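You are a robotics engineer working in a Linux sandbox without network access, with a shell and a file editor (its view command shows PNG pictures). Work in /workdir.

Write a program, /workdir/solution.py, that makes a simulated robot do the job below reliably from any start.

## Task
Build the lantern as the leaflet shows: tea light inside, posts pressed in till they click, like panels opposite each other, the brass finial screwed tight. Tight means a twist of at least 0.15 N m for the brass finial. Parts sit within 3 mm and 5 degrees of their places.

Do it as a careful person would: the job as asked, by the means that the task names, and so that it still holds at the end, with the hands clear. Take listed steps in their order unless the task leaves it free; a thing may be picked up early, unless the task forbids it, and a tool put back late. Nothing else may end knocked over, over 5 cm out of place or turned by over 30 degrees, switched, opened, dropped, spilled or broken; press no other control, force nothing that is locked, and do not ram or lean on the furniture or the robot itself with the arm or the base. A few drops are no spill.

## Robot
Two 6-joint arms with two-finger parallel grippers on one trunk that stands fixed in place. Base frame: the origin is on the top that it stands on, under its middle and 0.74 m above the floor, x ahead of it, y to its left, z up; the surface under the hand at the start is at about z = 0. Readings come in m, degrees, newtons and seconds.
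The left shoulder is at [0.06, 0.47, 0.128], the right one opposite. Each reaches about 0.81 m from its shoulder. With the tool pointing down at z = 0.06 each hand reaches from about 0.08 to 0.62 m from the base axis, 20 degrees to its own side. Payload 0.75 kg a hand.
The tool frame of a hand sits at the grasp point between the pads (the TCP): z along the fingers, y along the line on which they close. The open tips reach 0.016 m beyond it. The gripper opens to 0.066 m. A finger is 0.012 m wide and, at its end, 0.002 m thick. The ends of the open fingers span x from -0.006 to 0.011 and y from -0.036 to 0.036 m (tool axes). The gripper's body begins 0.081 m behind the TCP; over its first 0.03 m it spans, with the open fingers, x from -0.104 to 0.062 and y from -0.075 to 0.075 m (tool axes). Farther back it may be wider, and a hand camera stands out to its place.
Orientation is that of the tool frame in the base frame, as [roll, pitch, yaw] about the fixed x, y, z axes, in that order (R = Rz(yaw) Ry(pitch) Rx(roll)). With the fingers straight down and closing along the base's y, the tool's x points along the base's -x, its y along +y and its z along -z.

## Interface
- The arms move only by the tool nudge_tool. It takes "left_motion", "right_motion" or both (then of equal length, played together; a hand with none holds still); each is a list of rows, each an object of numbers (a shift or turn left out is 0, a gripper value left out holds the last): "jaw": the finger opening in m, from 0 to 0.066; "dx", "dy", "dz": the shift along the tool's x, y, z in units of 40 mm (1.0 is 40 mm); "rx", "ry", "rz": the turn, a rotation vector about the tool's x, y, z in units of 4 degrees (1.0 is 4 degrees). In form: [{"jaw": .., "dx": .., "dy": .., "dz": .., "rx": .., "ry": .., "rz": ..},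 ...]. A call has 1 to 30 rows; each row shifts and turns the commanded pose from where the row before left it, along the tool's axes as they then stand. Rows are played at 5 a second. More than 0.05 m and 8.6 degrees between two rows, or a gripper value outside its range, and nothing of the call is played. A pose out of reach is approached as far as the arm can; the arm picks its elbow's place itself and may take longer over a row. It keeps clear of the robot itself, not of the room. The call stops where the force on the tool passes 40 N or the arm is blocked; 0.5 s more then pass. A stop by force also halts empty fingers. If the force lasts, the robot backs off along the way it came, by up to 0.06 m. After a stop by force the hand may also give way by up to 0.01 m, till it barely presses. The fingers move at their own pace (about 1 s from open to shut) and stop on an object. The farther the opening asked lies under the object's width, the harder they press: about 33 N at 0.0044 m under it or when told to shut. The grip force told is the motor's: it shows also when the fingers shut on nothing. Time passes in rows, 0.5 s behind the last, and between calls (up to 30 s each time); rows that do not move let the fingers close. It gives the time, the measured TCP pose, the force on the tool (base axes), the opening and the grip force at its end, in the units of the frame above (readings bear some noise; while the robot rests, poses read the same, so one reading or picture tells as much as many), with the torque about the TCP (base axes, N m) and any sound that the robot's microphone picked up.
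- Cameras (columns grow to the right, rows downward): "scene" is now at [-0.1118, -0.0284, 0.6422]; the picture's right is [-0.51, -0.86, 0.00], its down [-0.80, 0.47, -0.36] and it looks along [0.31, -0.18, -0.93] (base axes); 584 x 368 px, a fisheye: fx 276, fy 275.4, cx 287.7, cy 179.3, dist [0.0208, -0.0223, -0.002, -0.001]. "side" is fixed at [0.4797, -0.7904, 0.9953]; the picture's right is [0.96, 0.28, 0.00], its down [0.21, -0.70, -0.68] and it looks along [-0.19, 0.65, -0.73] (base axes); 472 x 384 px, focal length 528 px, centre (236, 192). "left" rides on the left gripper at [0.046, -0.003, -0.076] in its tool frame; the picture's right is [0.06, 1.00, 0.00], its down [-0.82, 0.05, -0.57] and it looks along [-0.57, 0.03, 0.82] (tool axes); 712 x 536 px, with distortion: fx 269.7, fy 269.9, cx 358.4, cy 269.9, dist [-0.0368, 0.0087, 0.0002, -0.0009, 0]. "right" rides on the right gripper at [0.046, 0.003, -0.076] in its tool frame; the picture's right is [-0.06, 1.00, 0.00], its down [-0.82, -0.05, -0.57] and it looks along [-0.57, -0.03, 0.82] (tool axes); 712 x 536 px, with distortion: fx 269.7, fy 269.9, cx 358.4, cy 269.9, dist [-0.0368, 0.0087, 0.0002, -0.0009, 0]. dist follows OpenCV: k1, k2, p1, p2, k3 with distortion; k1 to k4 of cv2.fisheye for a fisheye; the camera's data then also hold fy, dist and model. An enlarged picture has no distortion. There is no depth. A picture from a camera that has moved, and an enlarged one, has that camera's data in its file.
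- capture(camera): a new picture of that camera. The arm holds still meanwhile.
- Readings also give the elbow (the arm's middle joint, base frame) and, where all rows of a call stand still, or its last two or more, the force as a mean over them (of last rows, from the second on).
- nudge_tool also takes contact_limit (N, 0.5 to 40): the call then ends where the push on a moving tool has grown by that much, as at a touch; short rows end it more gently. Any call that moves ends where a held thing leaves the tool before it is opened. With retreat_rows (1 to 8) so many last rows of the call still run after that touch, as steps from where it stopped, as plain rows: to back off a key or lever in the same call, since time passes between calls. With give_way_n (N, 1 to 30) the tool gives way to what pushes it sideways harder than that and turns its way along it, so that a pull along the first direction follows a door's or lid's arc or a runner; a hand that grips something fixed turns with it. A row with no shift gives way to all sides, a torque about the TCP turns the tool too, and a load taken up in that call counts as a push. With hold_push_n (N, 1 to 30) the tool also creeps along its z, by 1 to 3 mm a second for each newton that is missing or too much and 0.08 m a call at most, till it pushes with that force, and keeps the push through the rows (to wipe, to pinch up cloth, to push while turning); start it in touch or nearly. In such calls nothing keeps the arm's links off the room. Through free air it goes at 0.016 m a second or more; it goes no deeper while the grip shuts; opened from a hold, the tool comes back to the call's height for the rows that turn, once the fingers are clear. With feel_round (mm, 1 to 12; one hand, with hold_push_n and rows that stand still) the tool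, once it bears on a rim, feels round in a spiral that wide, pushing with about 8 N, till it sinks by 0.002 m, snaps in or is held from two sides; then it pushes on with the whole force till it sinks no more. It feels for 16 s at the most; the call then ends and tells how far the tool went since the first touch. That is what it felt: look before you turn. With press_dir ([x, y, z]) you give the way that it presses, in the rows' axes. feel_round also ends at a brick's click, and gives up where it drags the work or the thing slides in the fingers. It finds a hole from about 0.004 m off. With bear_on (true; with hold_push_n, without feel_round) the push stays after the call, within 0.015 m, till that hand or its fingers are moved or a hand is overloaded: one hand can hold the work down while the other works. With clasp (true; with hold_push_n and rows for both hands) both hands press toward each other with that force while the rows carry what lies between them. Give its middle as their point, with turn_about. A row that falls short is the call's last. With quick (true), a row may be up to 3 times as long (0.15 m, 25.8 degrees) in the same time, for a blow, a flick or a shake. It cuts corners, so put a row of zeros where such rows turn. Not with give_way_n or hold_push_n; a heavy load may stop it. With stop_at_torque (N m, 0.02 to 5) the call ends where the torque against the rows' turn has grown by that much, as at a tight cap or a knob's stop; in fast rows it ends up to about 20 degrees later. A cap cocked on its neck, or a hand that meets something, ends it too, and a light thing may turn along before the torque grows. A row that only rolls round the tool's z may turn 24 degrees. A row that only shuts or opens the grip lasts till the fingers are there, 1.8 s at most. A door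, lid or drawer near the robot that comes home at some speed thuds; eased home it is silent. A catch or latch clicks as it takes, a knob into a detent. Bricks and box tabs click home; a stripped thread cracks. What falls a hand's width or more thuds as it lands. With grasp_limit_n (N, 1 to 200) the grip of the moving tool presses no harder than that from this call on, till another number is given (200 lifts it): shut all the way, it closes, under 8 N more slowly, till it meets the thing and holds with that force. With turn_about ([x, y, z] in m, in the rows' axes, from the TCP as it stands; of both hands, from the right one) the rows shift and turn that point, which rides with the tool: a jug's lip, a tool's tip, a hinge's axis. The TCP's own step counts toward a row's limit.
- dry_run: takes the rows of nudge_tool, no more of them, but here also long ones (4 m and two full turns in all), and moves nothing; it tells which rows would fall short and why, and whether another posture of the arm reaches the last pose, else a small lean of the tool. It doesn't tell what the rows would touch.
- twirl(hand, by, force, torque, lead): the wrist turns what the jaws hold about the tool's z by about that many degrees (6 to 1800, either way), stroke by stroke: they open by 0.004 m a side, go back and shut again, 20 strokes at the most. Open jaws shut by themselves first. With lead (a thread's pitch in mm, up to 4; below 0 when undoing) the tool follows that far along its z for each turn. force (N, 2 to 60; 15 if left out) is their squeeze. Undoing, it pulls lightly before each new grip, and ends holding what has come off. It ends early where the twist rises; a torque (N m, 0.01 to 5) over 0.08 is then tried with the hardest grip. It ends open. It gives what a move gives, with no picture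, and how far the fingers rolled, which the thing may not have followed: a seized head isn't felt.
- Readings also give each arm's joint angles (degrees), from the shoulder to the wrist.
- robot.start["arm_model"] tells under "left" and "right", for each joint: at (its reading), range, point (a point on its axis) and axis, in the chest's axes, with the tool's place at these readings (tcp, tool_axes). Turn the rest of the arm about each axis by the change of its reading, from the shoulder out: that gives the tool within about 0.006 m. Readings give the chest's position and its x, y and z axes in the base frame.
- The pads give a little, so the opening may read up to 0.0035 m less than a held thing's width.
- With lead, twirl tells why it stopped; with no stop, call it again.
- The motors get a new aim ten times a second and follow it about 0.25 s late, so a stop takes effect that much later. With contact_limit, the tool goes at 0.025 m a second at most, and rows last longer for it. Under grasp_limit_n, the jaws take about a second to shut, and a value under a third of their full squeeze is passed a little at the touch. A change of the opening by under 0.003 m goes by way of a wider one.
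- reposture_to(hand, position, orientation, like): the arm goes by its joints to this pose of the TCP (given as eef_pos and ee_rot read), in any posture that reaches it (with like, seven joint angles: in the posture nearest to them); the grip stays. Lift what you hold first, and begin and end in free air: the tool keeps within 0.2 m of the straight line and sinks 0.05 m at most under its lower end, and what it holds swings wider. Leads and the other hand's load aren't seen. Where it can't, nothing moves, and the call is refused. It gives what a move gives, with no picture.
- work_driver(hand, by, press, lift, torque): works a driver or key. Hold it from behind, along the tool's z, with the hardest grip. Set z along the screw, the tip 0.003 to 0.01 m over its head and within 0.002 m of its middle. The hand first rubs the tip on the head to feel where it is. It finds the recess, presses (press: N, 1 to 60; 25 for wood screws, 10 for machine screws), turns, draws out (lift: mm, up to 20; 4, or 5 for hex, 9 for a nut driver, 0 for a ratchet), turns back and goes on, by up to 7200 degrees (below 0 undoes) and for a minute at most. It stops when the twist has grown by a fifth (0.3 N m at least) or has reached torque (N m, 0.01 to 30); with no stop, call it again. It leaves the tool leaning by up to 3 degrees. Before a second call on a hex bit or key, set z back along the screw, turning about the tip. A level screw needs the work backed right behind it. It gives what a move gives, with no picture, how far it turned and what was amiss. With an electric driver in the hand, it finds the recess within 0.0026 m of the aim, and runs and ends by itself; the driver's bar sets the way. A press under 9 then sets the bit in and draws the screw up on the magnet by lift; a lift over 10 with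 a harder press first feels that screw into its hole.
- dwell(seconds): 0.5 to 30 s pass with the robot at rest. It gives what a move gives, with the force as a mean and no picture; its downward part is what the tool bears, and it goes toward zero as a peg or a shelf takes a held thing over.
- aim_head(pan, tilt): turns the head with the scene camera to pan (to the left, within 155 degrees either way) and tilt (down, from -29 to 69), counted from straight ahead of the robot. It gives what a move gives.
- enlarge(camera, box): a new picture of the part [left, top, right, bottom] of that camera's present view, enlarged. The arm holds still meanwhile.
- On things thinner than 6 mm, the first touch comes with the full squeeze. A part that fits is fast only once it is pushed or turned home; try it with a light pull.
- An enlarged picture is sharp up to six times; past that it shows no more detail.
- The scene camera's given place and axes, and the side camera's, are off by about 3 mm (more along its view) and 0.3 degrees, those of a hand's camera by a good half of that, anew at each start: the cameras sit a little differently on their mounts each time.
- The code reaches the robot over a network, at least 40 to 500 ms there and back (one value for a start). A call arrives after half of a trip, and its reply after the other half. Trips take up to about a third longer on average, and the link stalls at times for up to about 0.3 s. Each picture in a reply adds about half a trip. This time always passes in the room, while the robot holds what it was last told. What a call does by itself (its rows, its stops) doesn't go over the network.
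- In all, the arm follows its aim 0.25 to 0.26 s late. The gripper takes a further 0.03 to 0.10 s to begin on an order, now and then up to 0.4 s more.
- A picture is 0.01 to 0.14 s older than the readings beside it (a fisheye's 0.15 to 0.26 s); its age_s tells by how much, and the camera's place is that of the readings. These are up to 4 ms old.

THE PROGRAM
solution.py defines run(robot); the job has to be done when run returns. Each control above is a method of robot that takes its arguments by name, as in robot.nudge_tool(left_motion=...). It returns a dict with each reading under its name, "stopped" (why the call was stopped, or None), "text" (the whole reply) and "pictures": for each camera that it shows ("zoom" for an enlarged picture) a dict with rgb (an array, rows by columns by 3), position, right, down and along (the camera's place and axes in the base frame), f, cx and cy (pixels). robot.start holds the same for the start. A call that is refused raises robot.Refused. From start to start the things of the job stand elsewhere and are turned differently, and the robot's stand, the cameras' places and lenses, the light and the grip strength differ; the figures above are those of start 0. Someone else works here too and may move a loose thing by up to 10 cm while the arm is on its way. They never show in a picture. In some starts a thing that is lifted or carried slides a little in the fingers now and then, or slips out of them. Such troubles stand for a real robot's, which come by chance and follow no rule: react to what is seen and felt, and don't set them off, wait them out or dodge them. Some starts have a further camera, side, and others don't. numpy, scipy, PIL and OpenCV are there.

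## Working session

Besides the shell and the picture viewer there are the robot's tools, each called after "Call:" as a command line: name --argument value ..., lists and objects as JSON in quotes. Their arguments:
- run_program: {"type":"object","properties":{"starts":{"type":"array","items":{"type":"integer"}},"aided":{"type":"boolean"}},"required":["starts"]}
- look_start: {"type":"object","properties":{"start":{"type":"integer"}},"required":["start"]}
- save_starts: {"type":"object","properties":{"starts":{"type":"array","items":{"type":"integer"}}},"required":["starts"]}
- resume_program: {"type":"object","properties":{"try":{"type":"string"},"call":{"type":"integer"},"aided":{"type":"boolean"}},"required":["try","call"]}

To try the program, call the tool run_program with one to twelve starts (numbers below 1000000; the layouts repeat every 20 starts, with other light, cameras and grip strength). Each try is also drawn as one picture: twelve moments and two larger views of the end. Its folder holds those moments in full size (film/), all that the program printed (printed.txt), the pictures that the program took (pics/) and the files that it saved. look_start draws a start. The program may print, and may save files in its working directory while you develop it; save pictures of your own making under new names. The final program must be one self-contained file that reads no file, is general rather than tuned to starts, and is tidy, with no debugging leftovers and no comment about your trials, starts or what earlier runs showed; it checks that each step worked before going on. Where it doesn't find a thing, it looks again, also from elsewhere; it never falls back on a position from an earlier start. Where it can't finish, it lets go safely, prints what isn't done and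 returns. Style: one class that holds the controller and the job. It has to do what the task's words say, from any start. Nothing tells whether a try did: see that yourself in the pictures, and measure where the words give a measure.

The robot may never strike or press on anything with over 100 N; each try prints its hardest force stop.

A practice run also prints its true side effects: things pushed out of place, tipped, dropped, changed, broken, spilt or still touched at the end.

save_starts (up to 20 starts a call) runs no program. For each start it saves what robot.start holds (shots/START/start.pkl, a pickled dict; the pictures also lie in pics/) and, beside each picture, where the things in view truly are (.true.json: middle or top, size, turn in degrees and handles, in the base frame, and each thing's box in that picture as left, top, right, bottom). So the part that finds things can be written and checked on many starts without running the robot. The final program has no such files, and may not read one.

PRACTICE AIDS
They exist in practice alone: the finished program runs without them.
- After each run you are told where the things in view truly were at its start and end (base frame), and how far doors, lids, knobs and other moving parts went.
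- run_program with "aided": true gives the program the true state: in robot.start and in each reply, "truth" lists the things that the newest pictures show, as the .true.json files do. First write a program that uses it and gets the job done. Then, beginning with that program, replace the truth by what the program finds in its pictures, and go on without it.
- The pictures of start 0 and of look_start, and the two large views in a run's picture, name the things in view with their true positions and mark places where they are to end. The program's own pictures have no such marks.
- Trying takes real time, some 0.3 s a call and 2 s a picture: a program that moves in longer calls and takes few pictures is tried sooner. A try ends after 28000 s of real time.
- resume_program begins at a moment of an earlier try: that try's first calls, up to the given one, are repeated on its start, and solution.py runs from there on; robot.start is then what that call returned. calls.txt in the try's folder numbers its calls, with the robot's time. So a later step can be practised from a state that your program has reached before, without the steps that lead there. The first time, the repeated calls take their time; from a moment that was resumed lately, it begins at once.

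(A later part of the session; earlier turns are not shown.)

```bash
cd /workdir; cat src/c_arm.py src/d_look.py
```

```text
# ---------------------------------------------------------------------------- the controller

JOINT_AXES = np.eye(3)[[2, 1, 1, 2, 1, 2]]
JOINT_RANGE = np.array([[-170, -88, 9, -110, 10, -168], [170, 78, 160, 110, 122, 168]]) * DEG
FRICTION = np.array([0.34, 0.39, 0.33, 0.12, 0.12, 0.26]) * DEG
STIFFNESS = np.array([70, 200, 220, 25, 75, 12])
LEVERS = np.array([0.55, 0.55, 0.4, 0.25, 0.25, 0.2])
ELBOW = (-0.06, 0, 0.295)
WIDEST = 0.066
BACK = 0.045
AWAY = 0.02
HOVER = 0.01
STROKE = 150
FREE_RUN = 2050
TIGHT = 0.15


def grasp(yaw, tilt, at=(0, 0, 0)):
    """The tool's pose with its pads at a point and its fingers leaning from straight down toward a bearing."""
    result = pose(turn=(0, 0, yaw)) @ pose(turn=(0, 180 - tilt, 0))
    result[:3, 3] = at - result[:3, :3] @ PAD
    return result


def reachable(joints):
    return ((joints > JOINT_RANGE[0]) & (joints < JOINT_RANGE[1])).all()


def in_place(frame, seat):
    miss = gap(seat, frame)
    return np.linalg.norm(miss[:3]) < 0.004 and np.linalg.norm(miss[3:5]) < 5 * DEG


def new_part(kind, home=None):
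    """A part of the kit: its place in a holder if it has one, its pose if known, its pose in the tool's frame while
    it is held, and in the base's once it is fitted."""
    return SimpleNamespace(kind=kind, shape=SHAPES[kind], home=home, pose=home, hold=None, seat=None)


class Unfinished(Exception):
    """The job can't go on."""


class Mishap(Exception):
    """A step went wrong, and is worth another try."""


class Lantern:
    def __init__(self, robot):
        self.robot = robot
        self.readings = dict(robot.start)
        self.plain = dict(robot.start["pictures"])
        self.stand = np.eye(4)
        self.scene = None
        self.mat_colours = {}
        self.parts = {}
        self.steps = list(STEPS)
        self.clicks = 0
        self.idle_twists = []
        self.twist = 0
        self.plan_in_hand = None
        self.setbacks = Counter()
        self.arms = {hand: self.describe_arm(hand) for hand in HANDS}

    def ask(self, control, **arguments):
        reply = getattr(self.robot, control)(**arguments)
        self.readings.update(reply)
        heard = str(reply.get("heard", ""))
        self.clicks = int(np.clip(self.clicks + heard.count("snap") - heard.count("pop"), 0, len(CORNERS)))
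        return reply

    # ------------------------------------------------------------------------ the arms' model

    def describe_arm(self, hand):
        model = self.robot.start["arm_model"][hand]
        points = np.array([model["point"][joint] for joint in (1, 3, 5)] + [model["tcp"]])
        upper, fore, tool = np.linalg.norm(np.diff(points, axis=0), axis=1)
        errors = np.tile([0.8 * MM] * 3 + [0.1 * DEG] * 3, (8, 1))
        errors[0], errors[7] = [5 * MM] * 3 + [0.6 * DEG] * 3, [1.7 * MM] * 3 + [0.2 * DEG] * 3
        errors[6] *= 0.1
        errors[1:7, 3:] += JOINT_AXES * DEG
        read = self.read_pose(hand)
        return SimpleNamespace(shoulder=points[0] + self.readings["chest position"], lengths=(upper, fore, tool),
                               mount=inverse(read) @ lens_pose(self.plain[hand]), aim=read, planned=None,
                               sag=np.zeros(6), way=np.zeros(6),
                               error_sizes=errors.ravel(), errors=np.zeros((8, 6)), sightings=[], held=None)

    def read_pose(self, hand):
        turn = Rotation.from_euler("xyz", self.readings[hand + "_ee_rot"], degrees=True).as_rotvec(degrees=True)
        return pose(self.readings[hand + "_eef_pos"], turn)

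    def links(self, hand, joints):
        """The frames of the arm's foot, its six joints and the tool, as the motors reckon them."""
        upper, fore, tool = self.arms[hand].lengths
        frames = [pose(self.arms[hand].shoulder)]
        for angle, axis, length in zip(joints, JOINT_AXES, (0, 0, upper, fore, 0, 0)):
            frames.append(frames[-1] @ pose(UP * length, axis * angle / DEG))
        return frames + [frames[-1] @ pose(UP * tool)]

    def joints(self, hand, read):
        upper, fore, tool = self.arms[hand].lengths
        x, y, z = read[:3, 3] - tool * read[:3, 2] - self.arms[hand].shoulder
        waist = np.arctan2(y, x)
        elbow = np.arccos(np.clip((x * x + y * y + z * z - upper ** 2 - fore ** 2) / (2 * upper * fore), -1, 1))
        shoulder = np.arctan2(np.hypot(x, y), z) - np.arctan2(fore * np.sin(elbow), upper + fore * np.cos(elbow))
        wrist = (pose(turn=(0, -(shoulder + elbow) / DEG, 0)) @ pose(turn=(0, 0, -waist / DEG)) @ read)[:3, :3]
        return np.array([waist, shoulder, elbow, np.arctan2(wrist[1, 2], wrist[0, 2]),
                         np.arccos(np.clip(wrist[2, 2], -1, 1)), np.arctan2(wrist[2, 1], -wrist[2, 0])])

    def warp(self, hand, frames):
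        """What turns a read pose into the true one in the board's frame, at this posture."""
        result = self.stand
        for frame, error in zip(frames, self.arms[hand].errors):
            result = result @ frame @ moved(np.eye(4), error) @ inverse(frame)
        return result

    def tool_at(self, hand, joints):
        frames = self.links(hand, joints)
        return self.warp(hand, frames[:7]) @ frames[7]

    def posture(self, hand):
        return self.joints(hand, self.read_pose(hand))

    def tool(self, hand):
        return self.tool_at(hand, self.posture(hand))

    def posture_for(self, hand, tool, rounds=3):
        """The joint readings at which the tool truly has this pose."""
        joints = self.joints(hand, inverse(self.stand) @ tool)
        for _ in range(rounds):
            joints = self.joints(hand, inverse(self.warp(hand, self.links(hand, joints)[:7])) @ tool)
        return joints

    def lens_frames(self, hand, read_lens):
        return self.links(hand, self.joints(hand, read_lens @ inverse(self.arms[hand].mount)))[:7] + [read_lens]

    def calibrate(self, hand, read_lens, true_lens, covariance):
        """Adds a sighting of the grid and finds the small errors of the links that explain all sightings best."""
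        arm = self.arms[hand]
        noise = np.linalg.inv(np.linalg.cholesky(covariance + np.diag([0.35 * MM] * 3 + [0.07 * DEG] * 3) ** 2))
        frames = self.lens_frames(hand, read_lens)
        slopes = np.hstack([doubt([1 / MM] * 3, [1 / DEG] * 3, self.stand @ frame,
                                  self.stand[:3, :3] @ (frame - read_lens)[:3, 3]) for frame in frames])
        arm.sightings.append((frames, true_lens, noise, noise @ slopes * arm.error_sizes))
        slopes = np.vstack([sighting[3] for sighting in arm.sightings])
        for _ in range(2):
            misses = np.concatenate([noise @ gap(self.warp(hand, frames) @ frames[7], seen)
                                     for frames, seen, noise, _ in arm.sightings])
            step = np.linalg.solve(slopes.T @ slopes + np.eye(48), slopes.T @ misses - arm.errors.ravel() / arm.error_sizes)
            arm.errors = arm.errors + (step * arm.error_sizes).reshape(8, 6)

    # ------------------------------------------------------------------------ moving

    def nudge(self, hand, rows, **options):
        """Plays rows and tells what cut them short, if anything did; the next rows then begin where the arm is."""
        arm, reply = self.arms[hand], self.ask("nudge_tool", **{hand + "_motion": rows}, **options)
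        if reply["stopped"]:
            arm.aim, arm.planned = self.read_pose(hand), self.posture(hand)
        elif "out of reach" in reply["text"]:
            arm.planned = self.posture(hand)
            arm.aim = self.links(hand, arm.planned + arm.sag + FRICTION * arm.way)[7]
            return "out of reach"
        return reply["stopped"]

    def rows(self, hand, aims):
        rows, arm = [], self.arms[hand]
        for aim in aims:
            step = gap(arm.aim, aim)
            count = int(max(np.linalg.norm(step[:3]) / 0.045, np.linalg.norm(step[3:]) / (8 * DEG))) + 1
            for _ in range(count):
                local = (step.reshape(2, 3) / count) @ arm.aim[:3, :3] / [[0.04], [4 * DEG]]
                rows.append(dict(zip(("dx", "dy", "dz", "rx", "ry", "rz"), local.ravel().tolist())))
                arm.aim = moved(arm.aim, step / count)
        return rows

    def play(self, hand, aims, jaw=None):
        rows = self.rows(hand, aims)
        if jaw is not None:
            rows[0]["jaw"] = float(jaw)
        for first in range(0, len(rows), 30):
            stopped = self.nudge(hand, rows[first:first + 30])
            if stopped:
                raise Mishap(f"the {hand} arm was stopped: {stopped}")

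    def follow(self, hand, path, jaw=None, gain=0.7, push=0):
        """Moves through postures, aiming beyond each by what friction, weight and a push hold the joints back.

        The gain tells how much of the miss at the end is put down to weight; it is nought where things may touch.
        """
        arm, aims = self.arms[hand], []
        starts = [self.posture(hand) if arm.planned is None else arm.planned, *path]
        for before, joints, extra in zip(starts, path, np.broadcast_to(push, (len(path), 6))):
            arm.way = np.clip(arm.way + (joints - before) / (0.06 * DEG), -1, 1)
            aims.append(self.links(hand, np.clip(joints + arm.sag + FRICTION * arm.way + extra, *JOINT_RANGE))[7])
        arm.planned = path[-1]
        self.play(hand, aims, jaw)
        arm.sag = np.clip(arm.sag + gain * np.clip(path[-1] - self.posture(hand), -DEG, DEG), -2.5 * DEG, 2.5 * DEG)

    def line(self, hand, start, goal, pace):
        """Postures along a straight line of the tool, so far apart, ending gently."""
        step = gap(start, goal)
        count = int(max(np.linalg.norm(step[:3]), 0.2 * np.linalg.norm(step[3:])) / pace) + 1
        shares = [*np.arange(1, count) / count, *([1 - 0.3 / count] if count > 1 else []), 1]
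        return [self.posture_for(hand, moved(start, step * share)) for share in shares]

    def glide(self, hand, goal, pace=0.012, **options):
        self.follow(hand, self.line(hand, self.tool(hand), goal, pace), **options)

    def approach(self, hand, goal, back, point=PAD, short=0.0, slack=1.2 * MM, tries=4):
        """Comes to a pose, or a share short of it, from some way back and with every joint sliding.

        That can be repeated closely, so it is done again until a point of the tool arrives where it should.
        """
        end = self.posture_for(hand, goal)
        run = end - self.posture_for(hand, pose(back) @ goal)
        run = np.copysign(np.maximum(abs(run), 0.25 * DEG), run)
        path = [end - run * (short + share * (1 - short)) for share in (1, 1, 0.65, 0.35, 0.15, 0)]
        for _ in range(tries):
            self.follow(hand, path, gain=0.55)
            miss = carry(self.tool(hand), point) - carry(self.tool_at(hand, path[-1]), point)
            self.note('near', np.round(miss * 1000, 1), gmm(self.tool_at(hand, path[-1]), self.tool(hand))[3:])
            if np.linalg.norm(miss * [1, 1, 0.7]) < slack:
                return True
        return False

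    def bear_down(self, hand, forces=(0,), drive=0, point=PAD):
        """Aims where the arm is, but for these forces in turn, straight down at a point of the tool.

        Only the shoulder is helped over its friction (drive: 1 down, -1 up), so that nothing pushes sideways.
        """
        arm, joints = self.arms[hand], self.posture(hand)
        frames = self.links(hand, joints)
        levers = [np.cross(frame[:3, :3] @ axis, carry(frames[7], point) - frame[:3, 3])[2]
                  for frame, axis in zip(frames[1:], JOINT_AXES)]
        arm.planned, arm.way = joints, np.eye(6)[1] * drive
        self.follow(hand, [joints] * len(forces), gain=0, push=-np.outer(forces, levers) / STIFFNESS)

    def roll(self, hand, angle, pace, **options):
        """Turns the last joint alone, by so much a row, and tells whether something stopped it."""
        arm, count = self.arms[hand], int(np.ceil(abs(angle) / pace))
        arm.aim, arm.planned = arm.aim @ pose(turn=(0, 0, angle)), arm.planned + np.eye(6)[5] * angle * DEG
        return bool(self.nudge(hand, [{"rz": angle / count / 4}] * count, **options))

    def set_jaw(self, hand, opening):
        self.nudge(hand, [{"jaw": float(opening)}])

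    # ------------------------------------------------------------------------ keeping clear

    def fixtures(self):
        pedestals = [solid for arm in self.arms.values() for solid in placed(PEDESTAL, self.stand @ pose(arm.shoulder * [1, 1, 0]))]
        return placed([TABLE, BOARD, HOLDER, RACK] + SURROUNDINGS, np.eye(4)) + placed(MAST, self.stand) + pedestals

    def part_solids(self, without=()):
        return [solid for name, part in self.parts.items() if name not in without and part.pose is not None
                for solid in placed(part.shape.solids, part.pose)]

    def arm_solids(self, hand, lens=True):
        opening, joints = self.readings[hand + "_width"], self.posture(hand)
        frames = self.links(hand, joints)
        gripper = finger(opening, 1) + finger(opening, -1) + PALM + [LENS] * lens
        return (placed(gripper, self.tool_at(hand, joints))
                + placed([prism(-35, 335, 84)], self.stand @ frames[2]) + placed([prism(-35, 335, 84)], self.stand @ frames[3]))

    def obstacles(self, hand, without=()):
        other = HANDS[hand == "left"]
        return self.fixtures() + self.part_solids((*without, self.arms[hand].held)) + self.arm_solids(other)

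    def hand_skin(self, opening, load=None):
        """Points on the gripper, and on what it holds, with the room that each needs."""
        blade = FINGER_SKIN + [0, opening / 2, 0]
        points = np.r_[blade, blade * [1, -1, 1], PALM_SKIN]
        room = np.interp(points[:, 2], (-0.08, 0.0), (0.005, 0.002))
        if load is not None:
            points, room = np.r_[points, load], np.r_[room, np.zeros(len(load))]
        return points, room

    def clearance(self, hand, joints, tool, skin, solids):
        """How far the elbow, the forearm and the gripper stay from the solids."""
        frames = self.links(hand, joints)
        arm = carry(self.stand, np.r_[carry(frames[2], [ELBOW]), np.linspace(frames[3][:3, 3], frames[5][:3, 3], 9)])
        points, room = np.r_[arm, carry(tool, skin[0])], np.r_[np.full(10, 0.045), skin[1]]
        near = [solid for solid, far in zip(solids, distances(points[::16], solids).min(0)) if far < 0.11]
        return min((distances(points, near).min(1) - room).min(), 0.05) if near else 0.05

    def load_skin(self, hand):
        part = self.parts.get(self.arms[hand].held)
        return carry(part.hold, part.shape.skin) if part else None

    def route(self, hand, goal, jaw, care):
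        """Postures that lead to a pose by the joints, rising on the way as far as they must to keep clear.

        The room that is wanted grows with the distance from both ends, and with the care (0 to 1).
        """
        start, end = self.posture(hand), self.posture_for(hand, goal)
        skin = self.hand_skin(max(jaw, self.readings[hand + "_width"]), self.load_skin(hand))
< truncated lines 298-308 >
...ee(first, second):
            path = between(first, second, 0.02)
            for joints in path[1::3] + path[0::3] + path[2::3]:
                clear, at = room(joints)
                if clear < min(0.005 + 0.015 * care, *[0.8 * near - 2 * MM + 0.1 * care * np.linalg.norm(at - there)
                                                       for near, there in ends]):
                    return False
            return True

        def lifts(joints):
            read = self.links(hand, joints)[7]
            inward = unit((self.arms[hand].shoulder - read[:3, 3]) * [1, 1, 0])
            lifted = [self.joints(hand, pose((UP + back * inward) * height) @ read)
                      for height in (0.02, 0.045, 0.075, 0.11, 0.16, 0.22) for back in (0, 0.6)]
            lifted += [joints + np.array([0, -1, 0, 0, 1, 0]) * angle * DEG for angle in (6, 12, 20, 30)]
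            lifted += [self.joints(hand, read @ pose((side, 0, -0.15 * abs(side)))) for side in (0.06, -0.06)]
            return [joints] + [each for each in lifted if reachable(each) and free(joints, each)]

        ends = [room(start), room(end)]
        vias = (start, end)
        if not free(*vias):
            ups, downs = lifts(start), lifts(end)
            pairs = sorted([(up, down) for up in ups for down in downs],
                           key=lambda pair: np.linalg.norm((np.array(pair) - [start, end]) * LEVERS, axis=1).sum())
            vias = next((pair for pair in pairs if free(*pair)), None)
            if vias is None:
                return None
        path = [start] + between(start, vias[0], 0.02) + between(*vias, 0.04) + between(vias[1], end, 0.02)
        while len(path) > 1 and np.allclose(path[-1], end):
            path.pop()
        return path[1:] + [end + 0.3 * (path[-1] - end), end]

    def travel(self, hand, goal, jaw=None, direct=False):
        for care in (1, 0.4, 0.1):
            path = self.route(hand, goal, jaw or 0, care)
            if path:
                return self.follow(hand, path, jaw)
        if direct:
            raise Mishap(f"the {hand} arm finds no clear way")
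        self.travel(hand, raised(self.parking(hand), 0.06), direct=True)
        return self.travel(hand, goal, jaw, True)

    def parking(self, hand):
        side = 1 if hand == "left" else -1
        return self.stand @ grasp(-10 * side, 0, self.arms[hand].shoulder + [0.22, -0.02 * side, 0.14])

    def parked(self, hand):
        return np.linalg.norm(gap(self.tool(hand), self.parking(hand))[:3]) < 0.03

    def park(self, hand):
        if not self.parked(hand):
            self.travel(hand, self.parking(hand))

    def make_room(self, hand=None):
        for other in HANDS:
            if other != hand:
                self.park(other)

    # ------------------------------------------------------------------------ looking

    def look(self, camera, target, span):
        """An enlarged picture, so many pixels of the plain one wide, around a place."""
        plain = self.plain[camera]
        height, width = plain["rgb"].shape[:2]
        lens = self.scene if camera == "scene" else self.tool(camera) @ self.arms[camera].mount
        half = np.array([span, span if camera == "scene" else span * height / width]) / 2
        middle = np.clip(raw_pixels(plain, carry(inverse(lens), [target]))[0], half, np.array([width, height]) - half)
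        box = [int(round(edge)) for edge in np.r_[middle - half, middle + half]]
        picture = self.ask("enlarge", camera=camera, box=box)["pictures"]["zoom"]
        view = SimpleNamespace(rgb=picture["rgb"], f=picture["f"], centre=np.array([picture["cx"], picture["cy"]]) - 0.5,
                               lens=lens, located=False)
        if camera != "scene":
            read = lens_pose(picture)
            view.lens = self.warp(camera, self.lens_frames(camera, read)) @ read
            sure = len(self.arms[camera].sightings) >= 3
            found = locate(view, 0 if sure else 3)
            if found and (not sure or (abs(gap(view.lens, found.lens)) < [4 * MM] * 3 + [DEG] * 3).all()):
                self.calibrate(camera, read, found.lens, found.covariance)
                self.mat_colours.setdefault(camera, found.colour)
                view.lens, view.located = found.lens, True
        view.tones = edge_image(view)
        view.colours = colour_masks(view, self.mat_colours.get(camera, self.mat_colours.get("scene", 0)))
        view.robot = [solid for hand in HANDS for solid in self.arm_solids(hand, hand != camera)]
        return view

    def screen(self, name, views):
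        """Notes in each picture what may hide a part."""
        others = self.fixtures() + self.part_solids([name])
        for view in views:
            view.screens = others + view.robot
        return views

    def measure(self, name, guess, spread, views):
        """Fits a part to pictures, and judges by its edges and its colour whether it is really there."""
        form = self.parts[name].shape
        seen = fit(form, guess, spread, self.screen(name, views))
        loose = form.colour and self.parts[name].seat is None
        seen.share = share_of(form.colour, carry(seen.pose, form.body), views) if loose else 1
        telling = form.colour in ("copper", "brass") and seen.share > 0.75
        seen.there = seen.match > (0.17 if telling else 0.24 if seen.share > 0.4 else 0.37) and seen.points > 30
        return seen

    def find_board(self):
        """Finds the green mat in the scene camera's view, and with its grid the camera's true pose."""
        for pan, tilt in ((0, 62), (12, 56), (-12, 66)):
            self.ask("aim_head", pan=pan, tilt=tilt)
            self.plain["scene"] = self.ask("capture", camera="scene")["pictures"]["scene"]
            self.scene = read = lens_pose(self.plain["scene"])
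            view = self.look("scene", on_plane(read, UP)[0], 280)
            logs = np.log(cv2.GaussianBlur(view.rgb.astype(np.float32), (0, 0), 2) + 8)
            green = (logs[..., 1] - logs[..., 0]) * (logs[..., 1] > np.log(60)) - (logs[..., 1] <= np.log(60))
            green = np.clip(green, *np.percentile(green, (35, 92))).astype(np.float32)
            cells = level_grid(0.5, 0.6, 0.004, MAT)
            pattern = bare_mat(cells[90:185, 65:235], UP * 99).astype(np.float32)
            trials = []
            for yaw in range(-15, 16, 3):
                frame = pose((0.3, 0, 0), (0, 0, yaw))
                flat = sample(green, pixels(view, carry(frame, cells)))
                _, score, _, (column, row) = cv2.minMaxLoc(cv2.matchTemplate(flat, pattern, cv2.TM_CCOEFF))
                trials.append((score, yaw, frame @ pose(((row - 90) * 0.004, (column - 65) * 0.004, 0))))
            view.lens = inverse(max(trials)[2]) @ read
            found = locate(view, 2)
            if found:
                self.scene, self.mat_colours["scene"] = found.lens, found.colour
                origin = on_plane(read, unit(inverse(self.scene)[:3, 3]), 0.0)[0]
                self.stand = inverse(pose(origin, (0, 0, yaw_of(read @ inverse(self.scene)))))
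                if self.measure("base", pose(UP * MAT), doubt((2, 2, 0.1), (0.05, 0.05, 1)), [self.overview()]).there:
                    return
        raise Unfinished("the board is not in sight")

    def overview(self):
        return self.look("scene", np.array([-0.02, 0, 0]), 280)

    def scene_views(self):
        return [self.look("scene", np.array([-0.02, y, 0]), 180) for y in (0.17, -0.17)]

    def peer(self, spot):
        """A picture of a spot from above, by the hand that gets there most easily."""
        solids, skin = self.fixtures() + self.part_solids(), self.hand_skin(WIDEST)
        options = [(self.strain(hand, tool, 0.01, 0.01, skin, solids, 3) + height * 12 + tilt / 50, hand, tool)
                   for hand in HANDS if self.arms[hand].held is None
                   for height in (0.17, 0.25) for tilt in (-15, 0) for yaw in range(-120, 121, 30)
                   for tool in [grasp(yaw, tilt, spot * [1, 1, 0] + carry(pose(turn=(0, 0, yaw)), (0.02, 0, height)))]]
        strain, hand, tool = min(options, key=lambda option: option[0])
        if strain == np.inf:
            return []
        self.make_room(hand)
        self.travel(hand, tool, WIDEST)
        return [self.look(hand, spot, 480)]

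    def floors(self, name):
        """The level solids on which a part may have come to rest and be seen."""
        flat = [other for other in ("base", "roof") if self.parts[name].shape.colour != "black"
                and other in self.parts and self.parts[other].pose is not None]
        return [BOARD, HOLDER, RACK] + [solid for other in flat
                                        for solid in placed(SHAPES[other].solids[:2], self.parts[other].pose)]

    def search(self, name, views):
        """The best fit of a part in its holder or where the pictures show its colour, or None."""
        form, home, floors, fits = self.parts[name].shape, self.parts[name].home, self.floors(name), []
        if home is not None:
            seen = self.measure(name, home, doubt((1.5, 1.5, 0.3), (2, 2, 2)), views)
            if seen.there or form.colour is None:
                return seen
        for places in likely_places(form, self.screen(name, views), floors):
            close = sorted(views, key=lambda view: -shown(view, places[0][0] + form.body).sum() * view.f
                           / np.linalg.norm(view.lens[:3, 3] - places[0][0]))[:3]
            for spot, yaw, lean in places:
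                guesses = [resting(form, spot, yaw, lean, 0, floors)]
                rim = carry(guesses[0], form.solids[0].corners)
                heights = floor_at(rim, floors)
                if not lean and np.ptp(heights) > 0:
                    down = np.round(unit((rim - rim.mean(0)).T @ (heights.mean() - heights) * [1, 1, 0]))
                    bearing = np.arctan2(down[1], down[0]) / DEG
                    slope = np.ptp(heights) / np.ptp(rim @ down) / DEG
                    guesses += [resting(form, spot, bearing, slope * share, yaw - bearing, floors) for share in (1, 1.6)]
                tilt = 3 if lean or len(guesses) > 1 else 0.3
                fits += [self.measure(name, guess, doubt((3.5, 3.5, tilt / 2), (tilt, tilt, 8), about=guess[:3, :3] @ form.middle),
                                      close) for guess in guesses]
            best = max(fits, key=lambda seen: seen.there + seen.match * (1 + seen.share))
            if best.there:
                return self.measure(name, best.pose, doubt((1, 1, 0.5), (1, 1, 2)), views)
        return max(fits, key=lambda seen: seen.match * seen.share, default=None)

    def find(self, name, views=()):
        """Finds a part in these pictures, else in new ones of the scene camera, else from above all over the table."""
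        part, views = self.parts[name], list(views)
        last, part.pose = np.zeros(3) if part.pose is None else part.pose[:3, 3], None
        spots = sorted(LOOKOUTS, key=lambda spot: np.linalg.norm(spot - last) * last.any())
        peered = []
        for attempt in range(len(spots) + 4):
            seen = self.search(name, views) if views else None
            spot = carry(seen.pose, part.shape.middle) if seen else None
            fresh = seen and seen.share > 0.3 and all(np.linalg.norm(spot - old) > 0.03 for old in peered)
            if seen and seen.there and not (fresh and (seen.points < 200 or lean_of(seen.pose) > LYING)):
                part.pose = seen.pose
                return
            if fresh:
                peered.append(spot)
                views += self.peer(spot)
            elif attempt == 0:
                self.make_room()
                views += self.scene_views()
            elif spots:
                views += self.peer(spots.pop(0))
        raise Unfinished(f"the {name} is nowhere to be seen")

    def within_reach(self, hand, tool):
        """The pose, drawn toward the shoulder till the elbow is well bent."""
        inward = unit((carry(self.stand, self.arms[hand].shoulder) - tool[:3, 3]) * [1, 1, 0])
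        while self.posture_for(hand, tool)[2] < 30 * DEG:
            tool = pose(inward * 0.005) @ tool
        return tool

    def survey(self):
        """Finds the board, learns the arms' errors over its grid, and finds every part."""
        for hand in HANDS:
            self.follow(hand, list(np.linspace(self.posture(hand), self.joints(hand, self.parking(hand)), 12)[1:]), WIDEST)
        self.parts["base"] = new_part("base", pose(UP * MAT))
        self.parts["base"].seat = np.eye(4)
        self.find_board()
        self.parts.update({f"post {index + 1}": new_part("post", hole) for index, hole in enumerate(POST_HOLES)})
        self.parts.update({f"panel {index + 1}": new_part("tree panel", slot) for index, slot in enumerate(PANEL_SLOTS)})
        views = self.scene_views()
        for hand, side in zip(HANDS, (1, -1)):
            for yaw, tilt, x, y, z in VANTAGES:
                if len(self.arms[hand].sightings) < 3:
                    self.travel(hand, self.within_reach(hand, grasp(yaw * side, tilt, np.array([x, y * side, z]))))
                    view = self.look(hand, on_plane(self.tool(hand) @ self.arms[hand].mount, np.array([0, -0.25, 1]))[0], 480)
                    views += [view] * view.located
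            self.park(hand)
            if len(self.arms[hand].sightings) < 3:
                raise Unfinished(f"the {hand} hand's camera doesn't make out the mat")
        for name, part in self.parts.items():
            seen = self.measure(name, part.pose, doubt((1, 1, 0.2), (0.5, 0.5, 1)), views)
            part.pose = seen.pose if seen.there else None
        for name in LOOSE:
            self.parts[name] = new_part(name)
        for name, part in self.parts.items():
            if part.pose is None:
                self.find(name, views)
        self.sort_panels(views)

    def sort_panels(self, views):
        """Tells the copper panels from the gold ones."""
        def redness(name):
            face = carry(self.parts[name].pose, np.r_[PANEL.body, PANEL.points * [0.92, 0, 0.92] + UP * 0.004])
            return share_of("copper", face, self.screen(name, views)) - share_of("brass", face, views)
        names = sorted([name for name, part in self.parts.items() if part.shape is PANEL], key=redness)
        for name in names[:2]:
            self.parts[name].kind = "sunburst panel"

    def keep_track(self):
        """Looks whether the loose parts are still where they were, and finds those that aren't."""
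        view = self.overview()
        for name in LOOSE:
            part = self.parts[name]
            if part.seat is None:
                seen = self.measure(name, part.pose, doubt((1, 1, 0.3), (0.3, 0.3, 1)), [view])
                if not seen.there and (seen.share < 0.25 or (name == "roof" and seen.points > 100)):
                    self.find(name)
```

```bash
cd /workdir; cat src/e_plan.py; sed -n 1,290p src/f_job.py
```

```text
    # ------------------------------------------------------------------------ planning grips

    def opening_for(self, name):
        return min(self.parts[name].shape.width + 0.016, WIDEST)

    def grips(self, name, frame):
        """The tool's poses in the frame of a part that has this pose, in groups of like ones, the best group first."""
        form = self.parts[name].shape
        if lean_of(frame) > LYING:
            height = form.grips[0][1] * MM
            waist = carry(frame, UP * np.clip(height, 0.010, 0.05))
            waist[2] = max(waist[2], floor_at(waist) + 0.0125)
            bearing = np.arctan2(frame[1, 2], frame[0, 2]) / DEG
            return [[inverse(frame) @ grasp(bearing + flip, tilt, waist)]
                    for flip, tilt in ((180, 52), (0, -42), (180, 40), (0, 0), (180, 0), (0, 25), (180, 25), (0, -25), (180, -25),
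                                       (180, -12), (0, 35), (180, -35))]
        groups = []
        for tilt, height in form.grips:
            tips = 0.007 * np.cos(tilt * DEG) + max(0.007 * np.sin(tilt * DEG), -0.005 * np.sin(tilt * DEG))
            groups.append([grasp(yaw, tilt, UP * (height * MM + tips)) for yaw in np.arange(form.turns) * 360 / form.turns])
        return groups

    def strain(self, hand, tool, back, lift, skin, solids, limit=np.inf):
        """How awkward it is to have the tool here, to draw it back and to raise it; endless if over the limit."""
        joints = self.joints(hand, inverse(self.stand) @ tool)
        if not reachable(joints):
            return np.inf
        poses = [tool] + [tool @ pose(UP * -share * back) for share in (0.2, 0.55, 1)]
        poses += [raised(tool, height) for height in np.linspace(0, lift, int(lift / 0.03) + 2)[1:]]
        error = inverse(self.warp(hand, self.links(hand, joints)[:7]))
        postures = np.array([self.joints(hand, error @ each) for each in poses])
        _, _, elbow, roll, pitch, twist = postures.T / DEG
        effort = ((max(0, 45 - elbow.min()) / 25) ** 2 + (max(0, 24 - elbow.min()) / 3) ** 2 + (abs(roll).max() / 70) ** 2
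                  + (max(0, 35 - pitch.min()) / 15) ** 2 + (abs(twist).max() / 170) ** 4)
        if effort > limit or not reachable(postures):
            return np.inf
        room = []
        for joints, each in zip(postures, poses):
            room.append(self.clearance(hand, joints, each, skin, solids))
            if room[-1] < 0:
                return np.inf
        effort += 2 * max(0, 1 - min(room[1:]) / 0.008)
        return effort if effort < limit else np.inf

    def easiest(self, hand, name, tools, back, lift, solids, limit=np.inf):
        """The least strain of these poses of the tool at a part, and which of them has it."""
        skin, best = self.hand_skin(self.opening_for(name)), None
        for index, tool in enumerate(tools):
            strain = self.strain(hand, tool, back, lift, skin, solids, best[0] if best else limit)
            best = best if strain == np.inf else (strain, index)
        return best

    def plan(self, name, start, goals, rise, solids, groups=None, limit=np.inf):
        """The hand and grip that suit both taking a part at one pose and setting it down at one of some others."""
        best, form = None, self.parts[name].shape
        for rank, grips in enumerate(groups or self.grips(name, start)):
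            if distances(carry(grips[0], PALM_SKIN), form.solids).min() < 0.005:
                continue
            for hand in HANDS:
                option = (name, hand, rank)
                extra = 0.15 * rank + self.setbacks[option]
                spare = (best.strain if best else limit) - extra
                take = self.easiest(hand, name, [start @ grip for grip in grips], BACK, form.lift, solids, spare)
                put = take and self.easiest(hand, name, [goal @ grips[take[1]] for goal in goals], AWAY, rise, solids,
                                            spare - take[0])
                if put:
                    best = SimpleNamespace(name=name, hand=hand, grip=grips[take[1]], start=start, goal=goals[put[1]],
                                           strain=take[0] + put[0] + extra, option=option, detour=False, turned=None, screwed=False)
        return best

    def site(self, name):
        """The solids that will stand about when a part's turn comes, and the pose of its seat."""
        kinds = [kind for kind, _ in self.steps]
        turn, base = kinds.index(self.parts[name].kind), self.parts["base"].pose
        gone = [other for other, part in self.parts.items() if part.kind in kinds[:turn] and part.seat is None]
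        built = [solid for kind, seat in self.steps[:turn] for solid in placed(SHAPES[kind].solids, base @ seat)]
        return self.fixtures() + self.part_solids([name, *gone]) + built, base @ self.steps[turn][1]

    def plan_fitting(self, name, start, limit=np.inf):
        """A plan that ends with the part in its seat."""
        part, (solids, seat) = self.parts[name], self.site(name)
        rise = part.shape.rims[0] + HOVER
        if lean_of(start) > LYING and part.kind != "post":
            return None
        if part.kind != "finial":
            return self.plan(name, start, turned(seat, part.shape.turns), rise, solids, limit=limit)
        # The wrist screws it on, so it is held along its axis; that leans a little if the arm is too short otherwise.
        for lean, most in ((0, 3), (1.5, 3), (3, 4), (4.5, limit)):
            axes = [unit(np.cross(seat[:3, 3] - carry(self.stand, arm.shoulder), UP)) for arm in self.arms.values()]
            goals = [goal for axis in axes for goal in turned(moved(seat, np.r_[0, 0, 0, axis * lean * DEG]), 6)]
            plan = self.plan(name, start, goals, rise, solids, self.grips(name, start)[:1], most)
            if plan:
                return plan
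        return None

    def free_spots(self, name, solids):
        """Level places with room around them that both arms reach, the best first."""
        spots = np.array([(x, y, 0) for x in np.arange(-0.2, 0.17, 0.02) for y in np.arange(-0.26, 0.27, 0.02)])
        spots[:, 2] = floor_at(spots)
        size = np.linalg.norm(self.parts[name].shape.corners - self.parts[name].shape.middle, axis=1).max()
        low, high = [distances(spots + UP * height, solids[2:]).min(1) for height in (0.008, 0.1)]
        reach = np.max([np.linalg.norm(spots - carry(self.stand, arm.shoulder), axis=1) for arm in self.arms.values()], 0)
        level = abs(distances(spots, [BOARD_SIDES])[:, 0]) > size + 0.004
        merit = np.minimum(low - size, 0.04) + np.minimum(high, 0.1) - 0.4 * np.maximum(reach, 0.55)
        merit[~level | (low < size + 0.012)] = -np.inf
        chosen = []
        while len(chosen) < 6 and merit.max() > -np.inf:
            chosen.append(spots[merit.argmax()])
            merit[np.linalg.norm(spots - chosen[-1], axis=1) < 0.06] = -np.inf
        return chosen

    def plan_detour(self, name, start, solids, again=True):
        """A plan that sets the part down somewhere from where it is easier to go on: upright, if it lies."""
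        part, lean = self.parts[name], lean_of(start)
        leans = [0] if lean < LYING else [lean] if part.kind == "post" else [max(0, lean - 94), *[lean] * again]
        spots = self.free_spots(name, solids + self.site(name)[0][2:])
        for lean, spot in [(lean, spot) for lean in leans for spot in spots]:
            goals = [resting(part.shape, spot, yaw, lean) for yaw in range(0, 360, 30)]
            for _ in range(1 if lean < LYING else 6):
                plan = self.plan(name, start, goals, HOVER, solids)
                if not plan:
                    break
                after = plan.goal if lean > LYING else resting(part.shape, spot, yaw_of(plan.goal), 0)
                if self.plan_fitting(name, after, 4) or (lean > LYING and again and self.plan_detour(name, after, solids, False)):
                    return plan
                goals = [goal for goal in goals if abs(gap(goal, plan.goal)).max() > 0.6]
        return None

    # ------------------------------------------------------------------------ taking and setting down

    def holding(self, hand):
        width = self.parts[self.arms[hand].held].shape.width
        return max(width - 0.004, 0.0006) < self.readings[hand + "_width"] < width + 0.004

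    def take(self, plan):
        hand, name = plan.hand, plan.name
        part, arm, self.plan_in_hand = self.parts[name], self.arms[hand], plan
        self.note('PLAN', name, hand, mm(part.pose @ plan.grip), round(plan.strain, 1))
        self.make_room(hand)
        self.travel(hand, part.pose @ plan.grip @ pose(UP * -BACK), self.opening_for(name))
        self.confirm(name, hand)
        plan.start, tool = part.pose, part.pose @ plan.grip
        if lean_of(part.pose) < 4:
            tool = pose(carry(tool, PAD), (0, 0, yaw_of(part.pose))) @ pose(-carry(plan.grip, PAD)) @ plan.grip
        self.glide(hand, tool @ pose(UP * -0.012))
        self.approach(hand, tool, tool[:3, 2] * -0.008, slack=1.5 * MM)
        self.set_jaw(hand, 0)
        arm.held, part.hold = name, pose(carry(inverse(self.tool(hand)), tool[:3, 3]) * [1, 0, 1]) @ inverse(plan.grip)
        self.note('gripped', gmm(tool, self.tool(hand)), self.readings[hand + "_width"])
        if not self.holding(hand):
            raise Mishap(f"the fingers missed the {name}")
        self.glide(hand, raised(self.tool(hand), part.shape.lift), 0.006)

    def confirm(self, name, hand):
        """Measures a part again from close by, and finds it anew if it is gone."""
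        part, tool = self.parts[name], self.tool(hand)
        known, middle = part.pose, carry(part.pose, part.shape.corners.mean(0))
        views = [self.look(hand, middle, 420)]
        spread = doubt((1, 1, 0.3), (1, 1, 1.5)) if part.shape.lift > 0.03 else doubt((3, 3, 0.5), (1, 1, 5))
        seen = self.measure(name, part.pose, spread, views)
        if not seen.there:
            views.append(self.look("scene", middle, 110))
            seen = self.measure(name, part.pose, spread, views)
        part.pose = seen.pose
        if not seen.there:
            self.find(name)
            part.pose = min(turned(part.pose, part.shape.turns), key=lambda frame: np.linalg.norm(gap(known, frame)[3:]))
        shift = gap(known, part.pose)
        if np.linalg.norm(shift[:3]) > 0.005 or np.linalg.norm(shift[3:] * [1, 1, 0.4]) > 7 * DEG:
            self.plan_in_hand = None
            raise Mishap(f"the {name} has moved")
        if not seen.there:
            self.make_room(hand)
            self.travel(hand, tool, self.opening_for(name))

    def move_base(self, frame):
        """Notes where the base is, with all that is fitted to it."""
        for part in self.parts.values():
            if part.seat is not None:
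                part.pose = frame @ part.seat

    def measure_hold(self, hand, views):
        """Measures how the held part sits in the fingers, in which it may have slid."""
        name, tool = self.arms[hand].held, self.tool(hand)
        part = self.parts[name]

        def fit_with(size, swing=0):
            guess = tool @ pose(PAD, (0, swing, 0)) @ pose(-PAD) @ part.hold
            spread = doubt((size, 1, size), (1.5, 1.5 * size, 1.5), tool, carry(tool, PAD) - guess[:3, 3])
            return self.measure(name, guess, spread, views)

        fits = [fit_with(2)]
        fits += [fit_with(size) for size in (4, 8) if fits[0].match < 0.3]
        fits += [fit_with(2, swing) for swing in (-24, -16, -8, 8, 16, 24) if part.shape is PANEL]
        seen = max(fits, key=lambda each: each.match + 0.015 * (each is fits[0]))
        part.pose, part.hold = seen.pose, inverse(tool) @ seen.pose

    def measure_lantern(self, views):
        """Measures where the seats are: by the base, or by the roof once that is on."""
        name = "base" if self.parts["roof"].seat is None else "roof"
        part = self.parts[name]
        for size in (1.5, 4):
            seen = self.measure(name, part.pose, doubt((size, size, 0.3 if name == "roof" else 0.1), (0.07, 0.07, size)), views)
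            if seen.there:
                self.move_base(seen.pose @ inverse(part.seat))
                return True
        return False

    def inspect(self, hand):
        """Measures the held part and its seat in the same pictures."""
        if not self.holding(hand):
            raise Mishap(f"the {self.arms[hand].held} has slipped")
        foot = (self.tool(hand) @ self.parts[self.arms[hand].held].hold)[:3, 3]
        views = [self.look(hand, foot, 440), self.look("scene", foot * [0.5, 0.5, 1] + UP * 0.02, 110)]
        self.measure_hold(hand, views)
        self.measure_lantern(views)

    def seat(self):
        """Where the part whose turn it is belongs."""
        return self.parts["base"].pose @ self.steps[0][1]

    def height(self, hand, goal):
        return (self.tool(hand) @ self.parts[self.arms[hand].held].hold - goal)[2, 3]

    def lower(self, hand, goal, start, end, pace, gain=0):
        """Takes the held part straight from one height over a pose to another, and tells how far it stays above that."""
        grip = inverse(self.parts[self.arms[hand].held].hold)
        heights = np.linspace(start, end, int(abs(end - start) / pace) + 2)
        self.follow(hand, [self.posture_for(hand, raised(goal, height) @ grip) for height in heights], gain=gain)
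        return self.height(hand, goal) - end

    def let_go(self, hand):
        name = self.arms[hand].held
        self.parts[name].pose = self.tool(hand) @ self.parts[name].hold
        self.bear_down(hand)
        self.set_jaw(hand, self.opening_for(name))
        self.draw_back(hand)

    def draw_back(self, hand):
        self.arms[hand].held = None
        tool, skin, solids = self.tool(hand), self.hand_skin(self.readings[hand + "_width"]), self.obstacles(hand)
        back = AWAY
        for farther in (0.035, 0.05):
            end = tool @ pose(UP * -farther)
            joints = self.posture_for(hand, end)
            if not reachable(joints) or self.clearance(hand, joints, end, skin, solids) < 0.001:
                break
            back = farther
        self.glide(hand, tool @ pose(UP * -back), 0.008)

    def set_down(self, plan):
        """Puts the held part on a free place, and finds how it has come to rest."""
        hand, goal, part = plan.hand, plan.goal, self.parts[plan.name]
        self.travel(hand, raised(goal, part.shape.lift) @ inverse(part.hold))
        self.measure_hold(hand, [self.look(hand, goal[:3, 3], 440), self.look("scene", goal[:3, 3], 110)])
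        self.approach(hand, raised(goal, part.shape.lift - 0.01) @ inverse(part.hold), UP * 0.006, part.hold[:3, 3])
        self.lower(hand, goal, part.shape.lift - 0.012, -0.001, 0.003)
        self.let_go(hand)
        self.plan_in_hand = None
        views = [self.look(hand, goal[:3, 3], 480), self.look("scene", goal[:3, 3], 110)]
        seen = self.measure(plan.name, goal, doubt((2, 2, 1), (1, 1, 3)), views)
        if seen.there and lean_of(goal) < 4:
            part.pose = seen.pose
        else:
            self.find(plan.name, views)

    def shift(self, name):
        """Sets out to move a part to where it is easier to go on, if there is such a place."""
        plan = self.plan_detour(name, self.parts[name].pose, self.fixtures() + self.part_solids([name]))
        if plan:
            plan.detour = True
            self.take(plan)
        return plan is not None

    # ------------------------------------------------------------------------ fitting

    def astray(self, hand, goal):
        return np.linalg.norm((self.tool(hand) @ self.parts[self.arms[hand].held].hold - goal)[:2, 3])

    def tap_in(self, hand, turn):
        """Takes the held part down past each rim, from a little higher again and again till it finds the way."""
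        part = self.parts[self.arms[hand].held]
        self.travel(hand, raised(self.seat() @ turn, part.shape.rims[0] + HOVER) @ inverse(part.hold))
        self.inspect(hand)
        for rim, probe in zip(part.shape.rims, part.shape.probes):
            for attempt in range(12):
                if attempt % 3 == 2:
                    self.lower(hand, self.seat() @ turn, rim, rim + 0.005, 0.004)
                    self.inspect(hand)
                stray = min(attempt / 2, 5) * MM * np.multiply(part.shape.stray, (np.cos(2.4 * attempt), np.sin(2.4 * attempt)))
                aim = self.seat() @ turn @ pose((*stray, 0))
                self.approach(hand, raised(aim, rim) @ inverse(part.hold), UP * 0.006, part.hold[:3, 3], 0.3, 1.0 * MM)
                aimed = gmm(self.seat() @ turn, self.tool(hand) @ part.hold)
                if self.astray(hand, aim) > 0.003:
                    continue
                short = self.lower(hand, aim, rim + 0.0005, rim - probe, 0.0018)
                self.note('TRY', part.kind, rim, aimed, gmm(self.seat() @ turn, self.tool(hand) @ part.hold), self.readings[hand + "_wrist_force"], 'IN' if short < probe / 2 else 'blocked')
                if short < probe / 2:
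                    break
            else:
                raise Mishap(f"the {part.kind} doesn't go in")
        if part.kind != "finial":
            self.slide_down(hand, aim, rim - probe)

    def slide_down(self, hand, goal, height):
        """Lowers the held part to a pose stage by stage, and makes up after each for what the arm has strayed."""
        heights = [*np.linspace(height, 0.008, int(height / 0.02) + 1), -0.001]
        for start, end in zip(heights, heights[1:]):
            short = self.lower(hand, goal, start, end, 0.004, 0.5 * (end > 0))
            self.note('down', round(end * 1000), gmm(goal, self.tool(hand) @ self.parts[self.arms[hand].held].hold), self.readings[hand + "_wrist_force"])
            if short > 0.008 or self.astray(hand, goal) > 0.004:
                raise Mishap(f"the {self.arms[hand].held} jams")

    def leanings(self, hand, tool_for, leans):
        """The diagonals toward which the held part can lean over its seat, each with its lean, the best first."""
        name = self.arms[hand].held
        skin, solids = self.hand_skin(self.readings[hand + "_width"]), self.fixtures() + self.part_solids([name])
        options = [(self.strain(hand, tool_for(way, lean), 0.004, 0.022, skin, solids) - lean, way, lean)
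                   for way in np.c_[CORNERS, np.zeros(4)] for lean in leans]
        return [option[1:] for option in sorted(options, key=lambda option: option[0]) if option[0] < np.inf]

    def tip_on(self, hand, turn):
        """Leans the held step so far that the stud, bearing on the top of its hole, brings the hole's bottom
        right over the square stem; then takes it down and levels it."""
        step = self.parts[self.arms[hand].held]
        stud, stem = np.array(step.shape.rims) / MM

        def tool_for(way, lean, offset=0, height=stud):
            foot = np.r_[way[:2] * offset, height] * MM
            return self.seat() @ pose(foot, np.cross(UP, way) * lean) @ turn @ inverse(step.hold)

        def move(way, *stations):
            self.follow(hand, [self.posture_for(hand, tool_for(way, *station)) for station in stations], gain=0)
            foot = (inverse(self.seat()) @ self.tool(hand) @ step.hold)[:3, 3] / MM
            self.note('  move', np.round(np.hstack(stations[-1]), 1), '->', np.round(way[:2] * foot[:2], 1), round(foot[2], 1), self.readings[hand + "_wrist_force"])
            return way[:2] * foot[:2], foot[2]

        for way, lean in self.leanings(hand, tool_for, (6.5, 5))[:4]:
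            self.travel(hand, tool_for(way, lean, 0, stud + 10))
            self.inspect(hand)
            for stray in np.array([(-0.3, -0.3), (0.7, -0.9), (-0.9, 0.7), (-1.2, -1.2)]):
                self.approach(hand, tool_for(way, lean, stray, stud + 0.5), UP * 0.006, step.hold[:3, 3], 0.3, 1.0 * MM)
                offset, height = move(way, *[(lean, stray, stud - depth) for depth in (0, 1.5, 3, 4.5)])
                if height < stud - 2.5:
                    break
            else:
                move(way, (lean, 0, stud + 4), (lean, 0, stud + 10))
                continue
            for push in (1.6, 2.6, 0.8, 3.4):
                move(way, *[(lean, push * share, stem + rise) for share, rise in ((0.3, 5), (0.7, 3.5), (1, 2.5), (1, 2))])
                offset, height = move(way, *[(lean, push, stem - depth) for depth in (0, 1.5, 3, 4.5, 5)])
                if height < stem - 2.3:
                    offset = np.clip(offset - 0.4, -1.5, 1.5)
                    move(way, *[(lean * share, offset, stem - 6 + 2 * share) for share in (0.7, 0.4, 0.15, 0)])
                    move(way, *[(0, offset, height) for height in np.linspace(stem - 7, -1, int(stem / 3))])
                    return
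            move(way, *[(lean, 0, height) for height in np.linspace(stem + 2, stud + 10, 7)])
        raise Mishap(f"the {step.kind} doesn't go on")

    def slip_in(self, hand, turn):
        """Leans the held part so that one corner of its foot dips into the socket, draws that corner into the
        socket's own and stands the part up.  A post is then pressed till it clicks."""
        part = self.parts[self.arms[hand].held]
        (rim,), (foot, socket, span) = part.shape.rims, part.shape.foot

        def tool_for(way, lean, inset=3, height=-3):
            corner = np.r_[way[:2] * (socket - inset), height] * MM + UP * rim
            return self.seat() @ pose(corner, np.cross(UP, way) * lean) @ pose(way * -foot * MM) @ turn @ inverse(part.hold)

        def move(way, *stations):
            self.follow(hand, [self.posture_for(hand, tool_for(way, *station)) for station in stations], gain=0)
            corner = (carry(inverse(self.seat()) @ self.tool(hand) @ part.hold @ inverse(turn), way * foot * MM) - UP * rim) / MM
            self.note('  move', np.round(np.hstack(stations[-1]), 1), '->', np.round(socket - way[:2] * corner[:2], 1), round(corner[2], 1), self.readings[hand + "_wrist_force"])
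            return socket - way[:2] * corner[:2], corner[2]

        def dive(way, lean, sink):
            """Where the corner is once it has gone down the socket's corner; None if it hasn't."""
            dip, aim = span * np.tan(lean * DEG), np.full(2, -1.5)
            self.approach(hand, tool_for(way, lean, 3, 1), UP * 0.006, part.hold[:3, 3], 0.2, 1.5 * MM)
            inset, height = move(way, *[(lean, 3, height) for height in np.linspace(0, -dip - 2, 4)])
            for _ in range(4):
                if -dip - 2.2 < height < -0.3 * dip:
                    inset, height = move(way, *[(lean, 3 + (aim - 3) * share, -dip - sink) for share in (0.3, 0.7, 1, 1)])
                if -dip - 2.2 < height < -0.3 * dip:
                    inset, height = move(way, *[(lean, aim, -dip - depth) for depth in (2, 3.5, 5, 6)])
                aim = aim - np.clip(inset + 1.2, 0.5, 2.5)
            if height <= -dip - 2.2:
                return np.clip(inset, -1, 1.5)
            move(way, (lean, 2, 0), (lean, 3, 4), (lean, 3, 9))
            return None

        for way, lean in self.leanings(hand, tool_for, part.shape.leans)[:3]:
            self.travel(hand, tool_for(way, lean, 3, 9))
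            for sink in (0.5, 1.5):
                self.inspect(hand)
                inset = dive(way, lean, sink)
                if inset is not None:
                    clicks = self.clicks
                    move(way, *[(lean * share, inset - 0.6 * share, -8 + 3 * share) for share in (0.8, 0.6, 0.4, 0.2, 0.05, 0)])
                    move(way, (0, inset, -9.5), (0, inset, -10.5))
                    if part.kind == "post":
                        self.press_post(hand, clicks)
                    return
        raise Mishap(f"the {part.kind} doesn't go into its socket")

    def press_post(self, hand, clicks):
        for force in (4, 7, 10, 14, 18, 24):
            if self.clicks > clicks or self.height(hand, self.seat()) < -0.005:
                break
            self.bear_down(hand, (force - 1.5, force), 1, self.parts[self.arms[hand].held].hold[:3, 3])
            self.note('pressed', force, round(self.height(hand, self.seat()) / MM, 1), self.readings[hand + "_wrist_force"])

    def lean_on(self, hand, most=24):
        """Bears on the lantern harder step by step till all posts have clicked, and eases off in the same way.

        Each step starts from where the arm has got to, so that no sideways push builds up.
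        """
```

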